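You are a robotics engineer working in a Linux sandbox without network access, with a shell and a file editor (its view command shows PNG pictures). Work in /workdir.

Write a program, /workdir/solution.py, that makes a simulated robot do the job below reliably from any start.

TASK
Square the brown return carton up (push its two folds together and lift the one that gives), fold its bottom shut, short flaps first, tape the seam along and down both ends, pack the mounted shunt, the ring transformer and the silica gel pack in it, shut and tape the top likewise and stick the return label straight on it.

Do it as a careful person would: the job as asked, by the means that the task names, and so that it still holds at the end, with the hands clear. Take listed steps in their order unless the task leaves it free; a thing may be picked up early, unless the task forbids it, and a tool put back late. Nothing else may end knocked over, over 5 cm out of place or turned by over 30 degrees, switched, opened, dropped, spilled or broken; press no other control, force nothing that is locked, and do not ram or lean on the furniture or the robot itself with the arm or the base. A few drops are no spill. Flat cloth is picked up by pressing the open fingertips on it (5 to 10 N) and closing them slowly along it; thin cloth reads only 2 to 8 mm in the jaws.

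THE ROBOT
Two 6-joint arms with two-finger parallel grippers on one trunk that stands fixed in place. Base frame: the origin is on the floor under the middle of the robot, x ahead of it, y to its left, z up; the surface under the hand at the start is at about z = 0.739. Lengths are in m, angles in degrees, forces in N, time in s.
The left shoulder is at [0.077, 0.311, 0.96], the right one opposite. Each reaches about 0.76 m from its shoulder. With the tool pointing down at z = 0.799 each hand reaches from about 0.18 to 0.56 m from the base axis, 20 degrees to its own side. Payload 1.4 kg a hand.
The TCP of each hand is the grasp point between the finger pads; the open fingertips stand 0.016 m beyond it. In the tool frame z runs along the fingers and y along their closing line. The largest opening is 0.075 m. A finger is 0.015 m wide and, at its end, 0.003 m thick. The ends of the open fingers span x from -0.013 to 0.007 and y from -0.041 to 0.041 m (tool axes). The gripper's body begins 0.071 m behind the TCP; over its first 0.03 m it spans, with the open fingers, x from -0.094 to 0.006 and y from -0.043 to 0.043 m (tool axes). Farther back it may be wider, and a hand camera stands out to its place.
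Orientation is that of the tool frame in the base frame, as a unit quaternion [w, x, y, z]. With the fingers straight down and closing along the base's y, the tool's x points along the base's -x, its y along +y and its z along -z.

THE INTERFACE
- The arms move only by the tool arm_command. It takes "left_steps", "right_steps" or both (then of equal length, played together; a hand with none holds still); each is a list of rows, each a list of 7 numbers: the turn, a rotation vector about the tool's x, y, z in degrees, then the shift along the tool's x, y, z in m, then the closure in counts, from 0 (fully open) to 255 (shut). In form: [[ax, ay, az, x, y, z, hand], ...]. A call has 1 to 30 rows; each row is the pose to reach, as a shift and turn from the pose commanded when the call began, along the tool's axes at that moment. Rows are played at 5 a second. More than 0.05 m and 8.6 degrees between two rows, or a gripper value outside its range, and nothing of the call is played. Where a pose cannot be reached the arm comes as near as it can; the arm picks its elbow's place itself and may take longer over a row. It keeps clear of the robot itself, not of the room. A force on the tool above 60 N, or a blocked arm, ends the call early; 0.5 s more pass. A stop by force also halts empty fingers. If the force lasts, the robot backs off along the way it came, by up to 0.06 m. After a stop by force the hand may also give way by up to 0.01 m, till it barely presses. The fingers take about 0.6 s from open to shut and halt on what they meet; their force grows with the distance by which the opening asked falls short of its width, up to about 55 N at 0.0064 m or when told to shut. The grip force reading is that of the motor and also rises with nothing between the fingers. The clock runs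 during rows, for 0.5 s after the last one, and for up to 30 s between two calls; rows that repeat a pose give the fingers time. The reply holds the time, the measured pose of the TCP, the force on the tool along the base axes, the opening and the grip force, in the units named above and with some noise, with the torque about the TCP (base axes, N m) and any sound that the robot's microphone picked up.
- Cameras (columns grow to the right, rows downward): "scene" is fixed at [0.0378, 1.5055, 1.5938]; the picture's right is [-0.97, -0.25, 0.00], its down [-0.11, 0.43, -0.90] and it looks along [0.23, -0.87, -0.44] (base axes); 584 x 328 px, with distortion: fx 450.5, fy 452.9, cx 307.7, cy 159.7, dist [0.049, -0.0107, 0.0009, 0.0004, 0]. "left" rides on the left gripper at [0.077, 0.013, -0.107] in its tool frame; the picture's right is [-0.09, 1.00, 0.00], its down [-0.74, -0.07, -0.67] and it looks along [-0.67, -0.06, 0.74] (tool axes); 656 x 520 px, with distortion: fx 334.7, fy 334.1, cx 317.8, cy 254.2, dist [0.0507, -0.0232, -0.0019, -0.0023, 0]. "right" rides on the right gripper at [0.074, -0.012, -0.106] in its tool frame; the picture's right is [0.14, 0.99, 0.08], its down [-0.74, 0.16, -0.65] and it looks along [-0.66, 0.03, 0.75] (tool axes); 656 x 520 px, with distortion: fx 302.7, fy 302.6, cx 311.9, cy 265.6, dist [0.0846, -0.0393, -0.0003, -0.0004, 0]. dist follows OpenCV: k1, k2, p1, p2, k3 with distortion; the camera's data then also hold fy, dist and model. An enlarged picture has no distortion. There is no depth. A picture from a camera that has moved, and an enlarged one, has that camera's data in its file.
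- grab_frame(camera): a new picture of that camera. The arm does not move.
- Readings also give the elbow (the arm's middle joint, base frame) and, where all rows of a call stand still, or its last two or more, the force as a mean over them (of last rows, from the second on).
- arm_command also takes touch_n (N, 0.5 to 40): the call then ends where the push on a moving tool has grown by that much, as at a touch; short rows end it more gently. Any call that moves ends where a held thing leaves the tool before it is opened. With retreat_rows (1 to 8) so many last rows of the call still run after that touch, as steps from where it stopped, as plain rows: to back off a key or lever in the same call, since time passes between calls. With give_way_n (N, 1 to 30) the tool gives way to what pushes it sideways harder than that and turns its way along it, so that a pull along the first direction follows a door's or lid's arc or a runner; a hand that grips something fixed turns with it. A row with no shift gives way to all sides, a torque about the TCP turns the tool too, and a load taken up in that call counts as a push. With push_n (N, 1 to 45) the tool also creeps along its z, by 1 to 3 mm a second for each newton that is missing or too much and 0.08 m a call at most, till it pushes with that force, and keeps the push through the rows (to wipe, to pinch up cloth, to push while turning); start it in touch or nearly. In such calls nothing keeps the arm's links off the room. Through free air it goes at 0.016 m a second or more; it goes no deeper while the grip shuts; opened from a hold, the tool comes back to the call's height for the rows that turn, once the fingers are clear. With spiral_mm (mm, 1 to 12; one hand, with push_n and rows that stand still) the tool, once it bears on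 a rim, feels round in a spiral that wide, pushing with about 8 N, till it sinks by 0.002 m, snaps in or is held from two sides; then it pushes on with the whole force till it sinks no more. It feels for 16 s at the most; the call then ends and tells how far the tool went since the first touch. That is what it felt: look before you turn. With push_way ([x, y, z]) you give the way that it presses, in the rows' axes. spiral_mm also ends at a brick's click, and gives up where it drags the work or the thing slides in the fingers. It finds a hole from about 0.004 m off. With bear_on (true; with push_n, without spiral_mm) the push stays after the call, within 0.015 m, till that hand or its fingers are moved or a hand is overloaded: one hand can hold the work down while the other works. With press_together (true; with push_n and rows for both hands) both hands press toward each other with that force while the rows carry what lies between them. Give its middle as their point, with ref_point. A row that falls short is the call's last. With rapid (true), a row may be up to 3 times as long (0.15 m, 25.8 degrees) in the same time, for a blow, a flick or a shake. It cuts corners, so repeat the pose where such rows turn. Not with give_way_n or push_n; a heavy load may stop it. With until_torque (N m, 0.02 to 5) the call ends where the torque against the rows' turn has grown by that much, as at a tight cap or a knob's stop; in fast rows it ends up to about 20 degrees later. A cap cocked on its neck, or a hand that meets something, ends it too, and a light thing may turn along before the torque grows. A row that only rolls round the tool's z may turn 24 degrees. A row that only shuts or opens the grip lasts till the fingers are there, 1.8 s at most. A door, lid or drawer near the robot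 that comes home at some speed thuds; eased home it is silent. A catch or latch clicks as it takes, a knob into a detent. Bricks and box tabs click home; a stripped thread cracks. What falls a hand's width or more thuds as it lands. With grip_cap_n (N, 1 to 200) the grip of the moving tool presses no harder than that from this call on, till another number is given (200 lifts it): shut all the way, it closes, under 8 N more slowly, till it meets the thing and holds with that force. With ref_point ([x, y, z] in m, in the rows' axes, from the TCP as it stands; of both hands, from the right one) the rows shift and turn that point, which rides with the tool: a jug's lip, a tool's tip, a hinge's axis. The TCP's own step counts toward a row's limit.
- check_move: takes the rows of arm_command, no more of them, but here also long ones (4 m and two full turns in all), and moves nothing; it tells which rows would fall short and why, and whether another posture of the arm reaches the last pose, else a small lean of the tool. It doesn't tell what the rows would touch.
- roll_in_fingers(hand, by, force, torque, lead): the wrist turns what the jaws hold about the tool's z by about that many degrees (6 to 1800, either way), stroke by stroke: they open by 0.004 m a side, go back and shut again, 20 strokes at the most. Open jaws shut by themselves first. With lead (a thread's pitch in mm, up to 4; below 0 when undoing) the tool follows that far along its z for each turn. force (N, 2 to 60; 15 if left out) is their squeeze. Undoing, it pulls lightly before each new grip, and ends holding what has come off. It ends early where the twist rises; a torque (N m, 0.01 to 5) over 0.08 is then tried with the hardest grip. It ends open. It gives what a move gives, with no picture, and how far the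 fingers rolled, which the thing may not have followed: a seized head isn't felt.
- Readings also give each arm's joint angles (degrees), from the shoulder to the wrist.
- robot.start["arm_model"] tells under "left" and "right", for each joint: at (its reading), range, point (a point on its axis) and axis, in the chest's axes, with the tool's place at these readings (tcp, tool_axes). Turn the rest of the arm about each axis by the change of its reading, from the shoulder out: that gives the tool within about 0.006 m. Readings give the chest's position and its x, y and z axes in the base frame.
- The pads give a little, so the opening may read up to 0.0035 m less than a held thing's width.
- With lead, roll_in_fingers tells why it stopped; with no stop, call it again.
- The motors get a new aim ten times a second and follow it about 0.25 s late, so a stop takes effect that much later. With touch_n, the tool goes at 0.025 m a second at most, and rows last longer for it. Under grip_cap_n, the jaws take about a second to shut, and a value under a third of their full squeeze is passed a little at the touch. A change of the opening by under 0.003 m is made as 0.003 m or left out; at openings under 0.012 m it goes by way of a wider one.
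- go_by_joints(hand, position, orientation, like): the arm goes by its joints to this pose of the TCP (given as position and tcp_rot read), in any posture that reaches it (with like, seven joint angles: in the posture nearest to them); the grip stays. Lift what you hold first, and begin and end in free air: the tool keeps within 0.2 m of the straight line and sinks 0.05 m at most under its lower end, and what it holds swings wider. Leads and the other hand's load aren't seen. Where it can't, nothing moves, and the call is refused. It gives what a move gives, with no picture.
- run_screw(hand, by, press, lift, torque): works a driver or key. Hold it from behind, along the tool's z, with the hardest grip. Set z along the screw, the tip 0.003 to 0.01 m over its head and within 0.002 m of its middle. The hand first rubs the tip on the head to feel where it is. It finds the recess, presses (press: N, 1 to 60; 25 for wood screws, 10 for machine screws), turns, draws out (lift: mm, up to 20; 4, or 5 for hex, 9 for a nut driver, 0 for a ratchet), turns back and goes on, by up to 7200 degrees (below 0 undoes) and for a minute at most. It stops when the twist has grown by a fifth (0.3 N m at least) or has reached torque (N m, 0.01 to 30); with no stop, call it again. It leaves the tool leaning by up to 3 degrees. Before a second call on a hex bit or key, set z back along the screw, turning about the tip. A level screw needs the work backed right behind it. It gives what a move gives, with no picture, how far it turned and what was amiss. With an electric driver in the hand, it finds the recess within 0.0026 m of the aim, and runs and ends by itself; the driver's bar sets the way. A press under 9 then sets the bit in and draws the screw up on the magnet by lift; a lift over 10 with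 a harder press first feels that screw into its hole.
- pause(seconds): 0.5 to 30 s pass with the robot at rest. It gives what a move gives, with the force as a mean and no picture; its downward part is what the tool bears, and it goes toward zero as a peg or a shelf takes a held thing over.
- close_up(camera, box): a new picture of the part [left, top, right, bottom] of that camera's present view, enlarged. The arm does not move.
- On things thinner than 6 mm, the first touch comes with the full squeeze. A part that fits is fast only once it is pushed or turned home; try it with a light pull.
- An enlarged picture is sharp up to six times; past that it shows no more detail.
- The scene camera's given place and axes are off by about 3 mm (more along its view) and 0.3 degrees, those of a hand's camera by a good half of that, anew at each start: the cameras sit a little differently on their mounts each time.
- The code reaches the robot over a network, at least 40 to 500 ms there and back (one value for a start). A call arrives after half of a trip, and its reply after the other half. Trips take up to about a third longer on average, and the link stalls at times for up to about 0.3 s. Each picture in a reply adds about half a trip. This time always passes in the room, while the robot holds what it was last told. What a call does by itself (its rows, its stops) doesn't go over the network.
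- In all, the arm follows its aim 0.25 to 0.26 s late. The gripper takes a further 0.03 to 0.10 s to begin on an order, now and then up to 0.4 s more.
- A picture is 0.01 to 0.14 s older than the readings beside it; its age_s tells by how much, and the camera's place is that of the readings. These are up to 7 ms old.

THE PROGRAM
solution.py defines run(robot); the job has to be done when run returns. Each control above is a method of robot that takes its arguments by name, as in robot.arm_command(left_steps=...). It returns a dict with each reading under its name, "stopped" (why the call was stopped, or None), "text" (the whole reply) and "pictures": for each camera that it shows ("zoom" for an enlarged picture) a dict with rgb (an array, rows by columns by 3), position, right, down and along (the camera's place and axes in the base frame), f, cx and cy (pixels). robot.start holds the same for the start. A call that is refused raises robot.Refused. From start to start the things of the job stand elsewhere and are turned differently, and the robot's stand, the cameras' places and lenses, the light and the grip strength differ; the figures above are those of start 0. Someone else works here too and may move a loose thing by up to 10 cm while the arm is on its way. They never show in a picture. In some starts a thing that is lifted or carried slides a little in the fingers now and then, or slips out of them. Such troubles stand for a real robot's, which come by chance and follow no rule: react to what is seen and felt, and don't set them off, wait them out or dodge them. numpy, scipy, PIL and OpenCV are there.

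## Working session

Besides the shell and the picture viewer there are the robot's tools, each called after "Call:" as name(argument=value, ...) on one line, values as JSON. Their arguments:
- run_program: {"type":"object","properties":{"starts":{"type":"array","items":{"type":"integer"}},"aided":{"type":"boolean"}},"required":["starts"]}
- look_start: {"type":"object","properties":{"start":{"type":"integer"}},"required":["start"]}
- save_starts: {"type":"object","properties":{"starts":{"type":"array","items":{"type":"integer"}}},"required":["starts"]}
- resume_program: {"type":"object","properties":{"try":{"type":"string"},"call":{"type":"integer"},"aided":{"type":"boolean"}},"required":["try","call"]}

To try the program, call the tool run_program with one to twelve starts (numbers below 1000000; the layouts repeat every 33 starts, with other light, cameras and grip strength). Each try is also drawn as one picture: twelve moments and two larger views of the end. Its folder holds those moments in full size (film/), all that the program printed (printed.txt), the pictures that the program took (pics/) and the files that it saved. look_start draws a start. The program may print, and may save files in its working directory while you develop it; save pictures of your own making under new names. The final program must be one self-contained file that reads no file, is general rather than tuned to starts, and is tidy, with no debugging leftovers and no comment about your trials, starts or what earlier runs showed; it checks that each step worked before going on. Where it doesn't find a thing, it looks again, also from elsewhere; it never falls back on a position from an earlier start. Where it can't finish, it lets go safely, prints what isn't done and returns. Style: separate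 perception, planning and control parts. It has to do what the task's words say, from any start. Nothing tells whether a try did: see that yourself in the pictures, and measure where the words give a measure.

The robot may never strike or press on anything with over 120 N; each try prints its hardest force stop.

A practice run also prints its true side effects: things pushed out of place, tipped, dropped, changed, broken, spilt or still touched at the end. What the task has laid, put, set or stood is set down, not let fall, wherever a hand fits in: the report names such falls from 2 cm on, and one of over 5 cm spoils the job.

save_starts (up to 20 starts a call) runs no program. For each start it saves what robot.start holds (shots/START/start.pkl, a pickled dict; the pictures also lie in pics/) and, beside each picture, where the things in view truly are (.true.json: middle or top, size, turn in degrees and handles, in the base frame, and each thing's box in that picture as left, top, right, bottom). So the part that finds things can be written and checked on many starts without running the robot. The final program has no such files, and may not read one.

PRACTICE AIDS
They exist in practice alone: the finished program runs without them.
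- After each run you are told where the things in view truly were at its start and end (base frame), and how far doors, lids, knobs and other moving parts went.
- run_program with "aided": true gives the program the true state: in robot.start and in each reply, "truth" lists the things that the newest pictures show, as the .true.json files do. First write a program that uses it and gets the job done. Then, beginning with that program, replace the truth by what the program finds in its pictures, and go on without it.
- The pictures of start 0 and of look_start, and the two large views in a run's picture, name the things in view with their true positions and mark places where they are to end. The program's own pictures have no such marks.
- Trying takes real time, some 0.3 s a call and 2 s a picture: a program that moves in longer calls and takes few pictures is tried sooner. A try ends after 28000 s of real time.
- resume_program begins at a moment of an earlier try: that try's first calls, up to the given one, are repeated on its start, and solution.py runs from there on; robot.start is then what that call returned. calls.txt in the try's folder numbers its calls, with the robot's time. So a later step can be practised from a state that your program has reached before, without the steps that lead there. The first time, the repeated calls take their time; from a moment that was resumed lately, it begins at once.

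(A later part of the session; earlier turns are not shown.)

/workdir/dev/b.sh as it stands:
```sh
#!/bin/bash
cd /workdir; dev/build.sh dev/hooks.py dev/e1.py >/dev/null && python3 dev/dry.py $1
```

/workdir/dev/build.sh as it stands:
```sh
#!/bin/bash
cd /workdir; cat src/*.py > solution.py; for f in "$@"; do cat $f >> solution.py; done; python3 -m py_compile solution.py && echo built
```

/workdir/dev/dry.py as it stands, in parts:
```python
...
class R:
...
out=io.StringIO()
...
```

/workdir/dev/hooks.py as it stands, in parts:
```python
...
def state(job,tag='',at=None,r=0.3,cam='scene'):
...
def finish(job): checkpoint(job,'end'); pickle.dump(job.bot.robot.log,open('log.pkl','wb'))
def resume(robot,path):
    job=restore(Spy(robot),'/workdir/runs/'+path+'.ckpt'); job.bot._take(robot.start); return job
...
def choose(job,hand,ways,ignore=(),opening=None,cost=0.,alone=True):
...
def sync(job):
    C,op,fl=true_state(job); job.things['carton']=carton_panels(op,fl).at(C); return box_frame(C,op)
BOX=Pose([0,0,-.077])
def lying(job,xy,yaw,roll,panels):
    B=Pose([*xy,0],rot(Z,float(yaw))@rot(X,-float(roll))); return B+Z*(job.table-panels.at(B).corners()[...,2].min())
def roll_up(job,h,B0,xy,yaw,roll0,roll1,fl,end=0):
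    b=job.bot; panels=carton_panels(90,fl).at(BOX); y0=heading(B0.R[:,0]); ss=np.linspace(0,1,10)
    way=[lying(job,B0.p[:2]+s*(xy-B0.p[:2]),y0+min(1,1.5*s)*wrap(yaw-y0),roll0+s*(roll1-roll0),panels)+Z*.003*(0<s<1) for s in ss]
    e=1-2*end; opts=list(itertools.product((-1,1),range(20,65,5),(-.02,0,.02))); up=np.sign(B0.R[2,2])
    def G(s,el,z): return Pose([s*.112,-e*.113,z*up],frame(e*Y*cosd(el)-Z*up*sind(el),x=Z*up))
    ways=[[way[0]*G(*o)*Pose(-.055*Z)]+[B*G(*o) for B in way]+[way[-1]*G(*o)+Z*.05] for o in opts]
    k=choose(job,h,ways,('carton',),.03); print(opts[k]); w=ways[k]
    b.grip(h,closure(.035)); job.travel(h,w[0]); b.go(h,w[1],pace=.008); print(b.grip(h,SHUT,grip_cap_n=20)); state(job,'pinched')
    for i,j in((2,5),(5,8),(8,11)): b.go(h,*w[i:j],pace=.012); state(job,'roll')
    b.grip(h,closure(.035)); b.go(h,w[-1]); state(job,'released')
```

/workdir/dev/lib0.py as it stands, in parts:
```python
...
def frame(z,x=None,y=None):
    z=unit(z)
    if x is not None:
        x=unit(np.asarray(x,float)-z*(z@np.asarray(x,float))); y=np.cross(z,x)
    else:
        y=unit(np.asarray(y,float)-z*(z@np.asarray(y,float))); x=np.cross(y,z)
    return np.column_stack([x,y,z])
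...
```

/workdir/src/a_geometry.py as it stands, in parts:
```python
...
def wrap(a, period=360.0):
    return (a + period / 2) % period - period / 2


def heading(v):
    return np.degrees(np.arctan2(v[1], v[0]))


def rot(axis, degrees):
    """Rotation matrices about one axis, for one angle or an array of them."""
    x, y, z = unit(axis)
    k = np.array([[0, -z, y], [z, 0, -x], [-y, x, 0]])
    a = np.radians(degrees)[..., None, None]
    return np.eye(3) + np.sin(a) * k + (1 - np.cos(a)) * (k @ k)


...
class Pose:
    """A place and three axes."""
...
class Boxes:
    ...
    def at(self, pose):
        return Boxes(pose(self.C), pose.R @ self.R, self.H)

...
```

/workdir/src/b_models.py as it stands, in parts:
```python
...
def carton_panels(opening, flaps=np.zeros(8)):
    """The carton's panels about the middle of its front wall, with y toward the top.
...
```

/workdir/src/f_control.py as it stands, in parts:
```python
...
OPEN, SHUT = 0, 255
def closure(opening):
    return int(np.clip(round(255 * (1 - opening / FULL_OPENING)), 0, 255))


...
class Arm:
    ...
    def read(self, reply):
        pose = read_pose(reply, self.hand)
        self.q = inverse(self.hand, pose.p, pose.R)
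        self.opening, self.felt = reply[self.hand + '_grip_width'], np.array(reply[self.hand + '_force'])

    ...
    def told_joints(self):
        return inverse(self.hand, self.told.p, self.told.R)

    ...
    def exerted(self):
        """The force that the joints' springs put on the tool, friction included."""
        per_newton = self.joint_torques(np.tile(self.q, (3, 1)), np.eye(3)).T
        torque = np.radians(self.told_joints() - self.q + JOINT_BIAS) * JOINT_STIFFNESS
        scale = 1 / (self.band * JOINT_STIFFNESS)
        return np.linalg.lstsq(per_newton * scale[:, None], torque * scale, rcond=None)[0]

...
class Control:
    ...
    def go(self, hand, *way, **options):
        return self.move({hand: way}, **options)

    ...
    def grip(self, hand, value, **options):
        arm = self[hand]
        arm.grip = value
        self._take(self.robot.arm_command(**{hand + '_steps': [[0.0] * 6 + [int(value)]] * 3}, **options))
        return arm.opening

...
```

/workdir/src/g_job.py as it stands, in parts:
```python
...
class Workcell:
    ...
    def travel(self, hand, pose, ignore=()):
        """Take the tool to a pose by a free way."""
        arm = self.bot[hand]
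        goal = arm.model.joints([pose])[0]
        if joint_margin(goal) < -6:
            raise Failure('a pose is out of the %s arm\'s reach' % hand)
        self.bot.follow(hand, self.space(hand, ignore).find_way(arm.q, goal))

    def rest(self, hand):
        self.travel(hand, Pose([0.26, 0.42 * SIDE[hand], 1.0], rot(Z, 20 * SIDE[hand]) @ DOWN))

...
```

```bash
cd /workdir; python3 - <<'EOF'
s=open('dev/hooks.py').read()
i=s.index('def roll_up')
s=s[:i]+'''def weigh(job,h,P,tag):
    b=job.bot; a=b[h]; out=[]
    for s in (1,-1,1,-1):
        b.go(h,P+Z*.02*s,pace=.008); b.go(h,P,pace=.005,hold=5); out.append([a.felt[2],a.exerted()[2],*(a.told_joints()-a.q)[1:4]])
    print('WEIGH',tag,np.mean(out,0),np.array(out)[:,0])
def roll_up(job,h,B0,xy,yaw,roll0,roll1,fl,end=0,test=False):
    b=job.bot; panels=carton_panels(90,fl).at(BOX); y0=heading(B0.R[:,0]); ss=np.linspace(0,1,10)
    way=[lying(job,B0.p[:2]+s*(xy-B0.p[:2]),y0+s*wrap(yaw-y0),roll0+s*(roll1-roll0),panels)+Z*.003*(0<s<1) for s in ss]
    e=1-2*end; opts=list(itertools.product((-1,1),(10,20,30),(0,10,20),(-30,0,30),(-.03,0,.03))); up=np.sign(B0.R[2,2])
    def G(s,el0,el1,az,x,t):
        el=el0-(el0+el1)*t; return Pose([x,-e*.113,up*.077],rot(X,-e*up*el)@rot(Z,float(az))@frame(e*Y,y=s*Z))
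    ways=[[way[0]*G(*o,0)-e*.05*B0.R[:,1]]+[B*G(*o,t) for B,t in zip(way,ss)]+[way[-1]*G(*o,1)+Z*.045] for o in opts]
    k=choose(job,h,ways,('carton',),.03,np.array([(o[1]+o[2]+abs(o[3])/2)/60+abs(o[4])*8 for o in opts])); print('DBG',opts[k]); w=ways[k]
    b.grip(h,closure(.045)); job.travel(h,w[0]); b.go(h,w[1],pace=.008); print(b.grip(h,SHUT)); state(job,'pinched')
    for i,j in((2,5),(5,8),(8,11)):
        b.go(h,*w[i:j],pace=.012); state(job,'roll')
        if test and j==8:
            P=w[5]+Z*.11; weigh(job,h,P,'with'); state(job,'hang')
    b.grip(h,closure(.035)); b.go(h,w[-1]); state(job,'released')
    if test: weigh(job,h,P,'without')
'''
open('dev/hooks.py','w').write(s)
EOF
cat > dev/e1.py <<'EOF'
def run(robot):
    job=resume(robot,'025_start9/sq'); b=job.bot
    job.rest('left'); state(job); B0=sync(job)
    roll_up(job,'right',B0,np.array([.44,.02]),-80,0,90,np.zeros(8),test=True); sync(job)
    finish(job)
EOF
dev/b.sh
```

```text
CHOOSE right 9 of 162 margin 9.8 gap 0.043 [[56.0, 27.0, 141.0, -62.0, 102.0, 104.0], [25.0, 45.0, 44.0, 63.0, 63.0, 105.0]]
DBG (1, 20, 20, 30, 0)
DRY OK t=73
```

```bash
cd /workdir && ls -la . src dev runs | head -150
```

```text
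.:
total 100
drwxr-xr-x  9 agent agent  4096 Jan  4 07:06 .
drwxr-xr-x 22 root  root   4096 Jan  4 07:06 ..
drwxr-xr-x  2 agent agent  4096 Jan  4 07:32 __pycache__
drwxr-xr-x  2 agent agent  4096 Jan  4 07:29 dev
drwxr-xr-x  2 agent agent  4096 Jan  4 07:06 pics
drwxr-xr-x 34 agent agent  4096 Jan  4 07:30 runs
drwxr-xr-x 35 agent agent  4096 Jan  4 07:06 shots
-rw-r--r--  1 agent agent 53354 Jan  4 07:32 solution.py
drwxr-xr-x  2 agent agent  4096 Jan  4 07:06 src
drwxr-xr-x  3 agent agent  4096 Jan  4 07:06 start0

dev:
total 1188
drwxr-xr-x 2 agent agent    4096 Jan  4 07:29 .
drwxr-xr-x 9 agent agent    4096 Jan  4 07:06 ..
-rw-r--r-- 1 agent agent     877 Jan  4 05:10 an1.py
-rw-r--r-- 1 agent agent     681 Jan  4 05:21 an2.py
-rwxr-xr-x 1 agent agent      97 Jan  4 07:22 b.sh
-rwxr-xr-x 1 agent agent     148 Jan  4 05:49 build.sh
-rw-r--r-- 1 agent agent   78668 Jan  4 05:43 cal.pkl
-rw-r--r-- 1 agent agent    1996 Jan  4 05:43 cal.py
-rw-r--r-- 1 agent agent    3026 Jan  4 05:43 cal2.py
-rw-r--r-- 1 agent agent    1640 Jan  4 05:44 cal3.py
-rw-r--r-- 1 agent agent    1047 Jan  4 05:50 d.py
-rw-r--r-- 1 agent agent    2513 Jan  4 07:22 dry.py
-rw-r--r-- 1 agent agent    1099 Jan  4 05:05 dv.py
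-rw-r--r-- 1 agent agent     218 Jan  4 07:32 e1.py
-rw-r--r-- 1 agent agent    1283 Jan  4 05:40 e2.py
-rw-r--r-- 1 agent agent    9221 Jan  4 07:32 hooks.py
-rw-r--r-- 1 agent agent     824 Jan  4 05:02 kin0.py
-rw-r--r-- 1 agent agent   11591 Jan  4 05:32 lib0.py
-rw-r--r-- 1 agent agent 1016551 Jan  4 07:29 m.png
-rw-r--r-- 1 agent agent     666 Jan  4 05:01 mont.py
-rw-r--r-- 1 agent agent     430 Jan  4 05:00 montage.py
-rwxr-xr-x 1 agent agent     241 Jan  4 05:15 show.sh
-rw-r--r-- 1 agent agent     932 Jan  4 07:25 t.py
-rw-r--r-- 1 agent agent    8577 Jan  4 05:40 vis.py

runs:
total 136
drwxr-xr-x 34 agent agent 4096 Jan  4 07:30 .
drwxr-xr-x  9 agent agent 4096 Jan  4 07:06 ..
drwxr-xr-x  2 agent agent 4096 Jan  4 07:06 004_start10
drwxr-xr-x  2 agent agent 4096 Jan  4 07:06 005_start4
drwxr-xr-x  2 agent agent 4096 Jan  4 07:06 006_start1
drwxr-xr-x  2 agent agent 4096 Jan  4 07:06 006_start7
drwxr-xr-x  2 agent agent 4096 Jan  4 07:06 007_start16
drwxr-xr-x  2 agent agent 4096 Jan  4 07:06 008_start17
drwxr-xr-x  2 agent agent 4096 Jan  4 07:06 009_start4
drwxr-xr-x  2 agent agent 4096 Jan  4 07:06 010_start9
drwxr-xr-x  2 agent agent 4096 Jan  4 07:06 011_start9
drwxr-xr-x  2 agent agent 4096 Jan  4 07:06 012_start9
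drwxr-xr-x  2 agent agent 4096 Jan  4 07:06 013_start9
drwxr-xr-x  2 agent agent 4096 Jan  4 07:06 014_start9
drwxr-xr-x  2 agent agent 4096 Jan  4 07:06 015_start9
drwxr-xr-x  2 agent agent 4096 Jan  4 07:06 016_start4
drwxr-xr-x  2 agent agent 4096 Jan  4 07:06 016_start7
drwxr-xr-x  2 agent agent 4096 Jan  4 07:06 016_start9
drwxr-xr-x  2 agent agent 4096 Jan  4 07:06 017_start4
drwxr-xr-x  2 agent agent 4096 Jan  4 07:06 017_start7
drwxr-xr-x  2 agent agent 4096 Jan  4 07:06 018_start4
drwxr-xr-x  2 agent agent 4096 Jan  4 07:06 018_start7
drwxr-xr-x  2 agent agent 4096 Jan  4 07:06 019_start9
drwxr-xr-x  2 agent agent 4096 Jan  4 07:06 020_start9
drwxr-xr-x  2 agent agent 4096 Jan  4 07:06 021_start9
drwxr-xr-x  4 agent agent 4096 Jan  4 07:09 022_start9
drwxr-xr-x  4 agent agent 4096 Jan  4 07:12 023_start9
drwxr-xr-x  4 agent agent 4096 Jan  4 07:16 024_start9
drwxr-xr-x  4 agent agent 4096 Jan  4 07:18 025_start9
drwxr-xr-x  4 agent agent 4096 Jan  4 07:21 026_start9
drwxr-xr-x  3 agent agent 4096 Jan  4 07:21 027_start9
drwxr-xr-x  4 agent agent 4096 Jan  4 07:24 028_start9
drwxr-xr-x  4 agent agent 4096 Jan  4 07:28 029_start9
drwxr-xr-x  4 agent agent 4096 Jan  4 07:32 030_start9

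src:
total 60
drwxr-xr-x 2 agent agent  4096 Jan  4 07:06 .
drwxr-xr-x 9 agent agent  4096 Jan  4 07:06 ..
-rw-r--r-- 1 agent agent  4721 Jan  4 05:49 a_geometry.py
-rw-r--r-- 1 agent agent  7748 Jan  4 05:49 b_models.py
-rw-r--r-- 1 agent agent 13362 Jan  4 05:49 c_vision.py
-rw-r--r-- 1 agent agent  3067 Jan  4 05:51 e_planning.py
-rw-r--r-- 1 agent agent 11457 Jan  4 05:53 f_control.py
-rw-r--r-- 1 agent agent  3560 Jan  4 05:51 g_job.py
```

```bash
cd /workdir && cat src/a_geometry.py src/b_models.py
```

```text
import itertools
import re

import cv2
import numpy as np
from scipy.optimize import least_squares
from scipy.spatial.transform import Rotation

# ======================================================================== geometry

X, Y, Z = np.eye(3)
HANDS = ('left', 'right')
OTHER = {'left': 'right', 'right': 'left'}
SIDE = {'left': 1, 'right': -1}


class Failure(Exception):
    """A step that did not work."""


def norm(v):
    return np.linalg.norm(v, axis=-1)


def unit(v):
    v = np.asarray(v, float)
    return v / (norm(v)[..., None] + 1e-12)


def cosd(a):
    return np.cos(np.radians(a))


def sind(a):
    return np.sin(np.radians(a))


def wrap(a, period=360.0):
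    return (a + period / 2) % period - period / 2


def heading(v):
    return np.degrees(np.arctan2(v[1], v[0]))


def rot(axis, degrees):
    """Rotation matrices about one axis, for one angle or an array of them."""
    x, y, z = unit(axis)
    k = np.array([[0, -z, y], [z, 0, -x], [-y, x, 0]])
    a = np.radians(degrees)[..., None, None]
    return np.eye(3) + np.sin(a) * k + (1 - np.cos(a)) * (k @ k)


def turn_matrix(degrees):
    return Rotation.from_rotvec(np.radians(degrees)).as_matrix()


def turn_vector(R):
    return np.degrees(Rotation.from_matrix(R).as_rotvec())


def frame(z, x=None, y=None):
    """Axes with the given z and with x (or y) as near as possible to the given one."""
    z = unit(z)
    if x is None:
        x = np.cross(y, z)
    x = unit(x - z * (z @ x))
    return np.column_stack([x, np.cross(z, x), z])


def corners(low, high):
    return np.array(list(itertools.product(*zip(low, high))), float)


class Pose:
    """A place and three axes."""

    def __init__(self, p, R=np.eye(3)):
        self.p, self.R = np.array(p, float), np.array(R, float)

    def __call__(self, points):
        return self.p + np.asarray(points, float) @ self.R.T

    def __mul__(self, other):
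        return Pose(self(other.p), self.R @ other.R)

    def __add__(self, shift):
        return Pose(self.p + shift, self.R)

    def __sub__(self, shift):
        return Pose(self.p - shift, self.R)

    def local(self, points):
        return (np.asarray(points, float) - self.p) @ self.R

    def inverse(self):
        return Pose(-self.p @ self.R, self.R.T)

    def turned(self, R, about):
        return Pose(about + R @ (self.p - about), R @ self.R)

    def towards(self, other, share):
        return Pose(self.p + share * (other.p - self.p), self.R @ turn_matrix(share * turn_vector(self.R.T @ other.R)))

    def angle_to(self, other):
        return norm(turn_vector(self.R.T @ other.R))


class Boxes:
    """Oriented boxes: centres, axes and half sizes."""

    def __init__(self, centres=(), axes=(), halves=()):
        self.C, self.H = np.reshape(centres, (-1, 3)), np.reshape(halves, (-1, 3))
        self.R = np.reshape(axes, (-1, 3, 3))

    @staticmethod
    def between(low, high):
        return Boxes(np.add(low, high) / 2, np.eye(3), np.subtract(high, low) / 2)

    def __add__(self, other):
        return Boxes(*(np.concatenate(pair) for pair in ((self.C, other.C), (self.R, other.R), (self.H, other.H))))

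    def __getitem__(self, index):
        return Boxes(self.C[index], self.R[index], self.H[index])

    def __len__(self):
        return len(self.C)

    def at(self, pose):
        return Boxes(pose(self.C), pose.R @ self.R, self.H)

    def points(self, index, local):
        """Places given by box number and by coordinates from -1 to 1."""
        return self.C[index] + np.einsum('nij,nj->ni', self.R[index], local * self.H[index])

    def corners(self):
        return self.C[:, None] + (corners(-np.ones(3), np.ones(3)) * self.H[:, None]) @ self.R.transpose(0, 2, 1)

    def distance(self, points):
        """Signed distance of points from the nearest box."""
        best = np.full(points.shape[:-1], np.inf)
        for c, R, h in zip(self.C, self.R, self.H):
            d = np.abs((points - c) @ R) - h
            best = np.minimum(best, norm(np.maximum(d, 0)) + np.minimum(d.max(-1), 0))
        return best

    def cast(self, origin, rays):
        """First hit of each ray: its length, the box, the axis of the face and the face's normal."""
        o = np.einsum('bi,bij->bj', origin - self.C, self.R)
        d = np.einsum('ni,bij->nbj', rays, self.R)
        d = np.where(np.abs(d) < 1e-9, 1e-9, d)
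        enter, leave = (-np.sign(d) * self.H - o) / d, (np.sign(d) * self.H - o) / d
        t = enter.max(2)
        t = np.where((t < leave.min(2)) & (t > 0), t, np.inf)
        box, n = t.argmin(1), np.arange(len(rays))
        axis = enter[n, box].argmax(1)
        return t[n, box], box, axis, self.R[box, :, axis] * -np.sign(d[n, box, axis])[:, None]


# ======================================================================== models of the arms and of the carton

JOINT_LOW = np.array([-148, -88, 16, -88, 2, -118.0])
JOINT_HIGH = np.array([173, 118, 175, 88, 178, 118.0])
JOINT_STIFFNESS = np.array([80, 80, 80, 10, 10, 10.0])
UPPER_ARM, FOREARM, WRIST_LINK = 0.264, np.array([0.245, 0, 0.06]), 0.074
WRIST_TO_TCP = np.array([0.044, 0, 0.1663])
FULL_OPENING = 0.075
TIP = np.array([-0.0015, 0, 0.016])


def arm_base(hand):
    return np.array([0.06, 0.3 * SIDE[hand], 0.96])


def forward(hand, q):
    """TCP, tool axes, and a point and an axis of each joint, for joint angles (..., 6)."""
    s, q = SIDE[hand], np.asarray(q, float)
    R1 = rot(Z, -s * q[..., 0])
    shoulder = arm_base(hand) + 0.02 * R1[..., 0]
    R2 = R1 @ rot(Y, q[..., 1])
    elbow = shoulder + UPPER_ARM * R2[..., 2]
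    R3 = R2 @ rot(Y, q[..., 2] - 90)
    wrist = elbow + R3 @ FOREARM
    R4 = R3 @ rot(Y, q[..., 3])
    centre = wrist + WRIST_LINK * R4[..., 0]
    R = R4 @ rot(Z, s * (q[..., 4] - 90)) @ rot(X, -s * q[..., 5]) @ rot(Y, 90.0)
    points = np.stack([shoulder - 0.02 * R1[..., 0], shoulder, elbow, wrist, centre, centre], -2)
    axes = np.stack([-s * R1[..., 2], R1[..., 1], R1[..., 1], R1[..., 1], s * R4[..., 2], -s * R[..., 2]], -2)
    return centre + R @ WRIST_TO_TCP, R, points, axes


def inverse(hand, p, R):
    """Joint angles for tool poses; a pose out of reach gets an elbow angle below its range."""
    s, z = SIDE[hand], R[..., 2]
    w = p - R @ WRIST_TO_TCP - arm_base(hand)
    a = np.arctan2(w[..., 1], w[..., 0])
    out = np.stack([np.cos(a), np.sin(a), 0 * a], -1)
    across = np.cross(Z, out)
    yaw = np.arcsin(np.clip((z * across).sum(-1), -1, 1))
    pitch = wrap(np.arctan2(-z[..., 2], (z * out).sum(-1)) - 1, 2 * np.pi) + 1
    link = np.cos(pitch)[..., None] * out - np.sin(pitch)[..., None] * Z
    w = w - WRIST_LINK * link
    r, h = (w * out).sum(-1) - 0.02, w[..., 2]
    l1, l2, d = UPPER_ARM, norm(FOREARM), np.hypot(r, h)
    shoulder = np.degrees(np.arctan2(r, h) - np.arccos(np.clip((l1 * l1 + d * d - l2 * l2) / (2 * l1 * d), -1, 1)))
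    elbow = 180 - np.degrees(np.arccos(np.clip((l1 * l1 + l2 * l2 - d * d) / (2 * l1 * l2), -1, 1))
                             - np.arctan2(FOREARM[2], FOREARM[0]))
    level = np.cross(across, link)
    roll = np.arctan2((np.cross(level, R[..., 0]) * z).sum(-1), (level * R[..., 0]).sum(-1))
    return np.stack([-s * np.degrees(a), shoulder, elbow - 500 * np.maximum(0, d - l1 - l2),
                     np.degrees(pitch) - shoulder - elbow + 90, 90 + s * np.degrees(yaw), -s * np.degrees(roll)], -1)


def joint_margin(q):
    """Degrees left to the nearest end of a joint's useful range."""
    return np.minimum(q - JOINT_LOW - [0, 0, 12, 0, 6, 0], JOINT_HIGH - [0, 0, 0, 0, 6, 0] - q).min(-1)


class ArmModel:
    """Where the tool and its camera truly are for given readings.

    The parameters are joint zeros (6), shift (3) and tilt (2) of the arm's base, the wrist's sag (1),
    and shift (3) and turn (3) of the camera on its bracket."""

    SPREAD = np.array([1, 1, 1, 2, 2.5, 3, .007, .005, .005, .25, .25, .35, .002, .002, .003, .2, .2, .2])
    MEAN = 0.4 * np.eye(18)[11]

    def __init__(self, hand, mount):
        self.hand, self.mount, self.x = hand, mount, self.MEAN.copy()

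    def _errors(self, q):
        pitch = q[..., 1] + q[..., 2] + q[..., 3] - 90
        return self.x[:6] + (self.x[11] * cosd(pitch) * (0.76 + 0.48 * sind(q[..., 4])))[..., None] * np.eye(6)[3]

    def _base(self):
        base = arm_base(self.hand)
        return Pose(np.zeros(3)).turned(turn_matrix([*self.x[9:11], 0]), base) + self.x[6:9]

    def chain(self, q):
        base = self._base()
        p, R, points, axes = forward(self.hand, q + self._errors(q))
        return base(p), base.R @ R, base(points), axes @ base.R.T

    def tool(self, q):
        return Pose(*self.chain(q)[:2])

    def camera_mount(self):
        return self.mount * Pose(self.x[12:15], turn_matrix(self.x[15:18]))

    def joints(self, poses):
        """Readings at which the tool truly has these poses."""
        base = self._base()
        q = inverse(self.hand, base.local([t.p for t in poses]), base.R.T @ np.array([t.R for t in poses]))
        return q - self._errors(q)


FINGER_HULL = np.array([[.006, 0, .016], [-.009, 0, .016], [.006, .003, .016], [-.009, .003, .016], [.006, .012, -.02],
                        [-.04, .012, -.02], [-.055, 0, -.035], [.006, .026, -.052], [-.098, .026, -.054],
                        [-.098, 0, -.054], [.006, 0, -.07], [.006, .026, -.07], [-.098, 0, -.07], [-.098, .026, -.07]])
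FINGER_BALLS = np.array([[.002, .0015, .013, .003], [-.005, .0015, .013, .003], [.001, .003, .002, .005],
                         [-.015, .003, .002, .005], [-.001, .005, -.014, .007], [-.018, .005, -.014, .007],
                         [-.031, .004, -.016, .006], [-.004, .009, -.035, .011], [-.025, .009, -.035, .011],
                         [-.046, .007, -.037, .009], [-.007, .013, -.058, .014], [-.033, .013, -.058, .014],
                         [-.058, .013, -.058, .014], [-.084, .011, -.062, .013]])
BODY_BALLS = np.array([[x, y, -.079, .014] for x in (-.007, -.032, -.057, -.082) for y in (-.032, 0, .032)]
                      + [[-.044, 0, -z, .033] for z in (.11, .14, .17)]
                      + [[0, 0, -.135, .011], [.025, 0, -.13, .011], [.05, 0, -.125, .013], [.085, 0, -.12, .026]])


def gripper_hulls(opening):
    """Convex parts of the gripper in the tool frame."""
    fingers = [(FINGER_HULL + Y * opening / 2) * [1, s, 1] for s in (-1, 1)]
    return fingers + [corners([-.098, -.05, -.09], [.008, .05, -.062]), corners([-.08, -.04, -.19], [-.01, .04, -.085])]


def gripper_balls(opening):
    """Balls (x, y, z, radius) that fill the gripper, in the tool frame."""
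    fingers = [(FINGER_BALLS + [0, opening / 2, 0, 0]) * [1, s, 1, 1] for s in (-1, 1)]
    return np.vstack(fingers + [BODY_BALLS])


def arm_balls(model, q, tool_balls):
    """Centres and radii of balls that fill the tool and the arm, for joint angles (n, 6)."""
    p, R, points, axes = model.chain(q)
    shoulder, elbow, wrist, centre = (points[:, k] for k in (1, 2, 3, 4))
    up = SIDE[model.hand] * axes[:, 4]
    links = [centre + 0.048 * up, centre, wrist, (wrist + centre) / 2 + 0.03 * up, elbow, (shoulder + elbow) / 2]
    links += [elbow + share * (wrist - elbow) for share in (0.25, 0.5, 0.75)]
    radii = [.04, .037, .042, .035, .05, .045, .05, .045, .042]
    centres = np.concatenate([p[:, None] + tool_balls[:, :3] @ R.transpose(0, 2, 1), np.stack(links, 1)], 1)
    return centres, np.concatenate([tool_balls[:, 3], radii])


LENGTH, WIDTH, FLAP, CARD = 0.22, 0.15, 0.076, 0.004
HALF_HEIGHT = (0.0556, 0.0517)
FLAP_INSET = (0.002, 0.004)


def carton_panels(opening, flaps=np.zeros(8)):
    """The carton's panels about the middle of its front wall, with y toward the top.

    Walls 0-3 (front, right, back, left), their bottom flaps 4-7 and their top flaps 8-11."""
    parts, hinge = [None] * 12, np.array([-LENGTH / 2, 0, CARD / 2])
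    for k, (angle, length) in enumerate(((0, LENGTH), (opening, WIDTH), (180, LENGTH), (180 + opening, WIDTH))):
        R, half = rot(Y, -float(angle)), HALF_HEIGHT[k % 2]
        centre = hinge + R @ [length / 2, 0, -CARD / 2]
        hinge = hinge + length * R[:, 0]
        parts[k] = centre, R, [length / 2, half, CARD / 2]
        for end, s in enumerate((-1, 1)):
            F = R @ rot(X, s * float(flaps[4 * end + k]))
            parts[4 + 4 * end + k] = (centre + s * half * Y + s * FLAP / 2 * F[:, 1], F,
                                      [length / 2 - FLAP_INSET[k % 2], FLAP / 2, CARD / 2])
    return Boxes(*zip(*parts))
```

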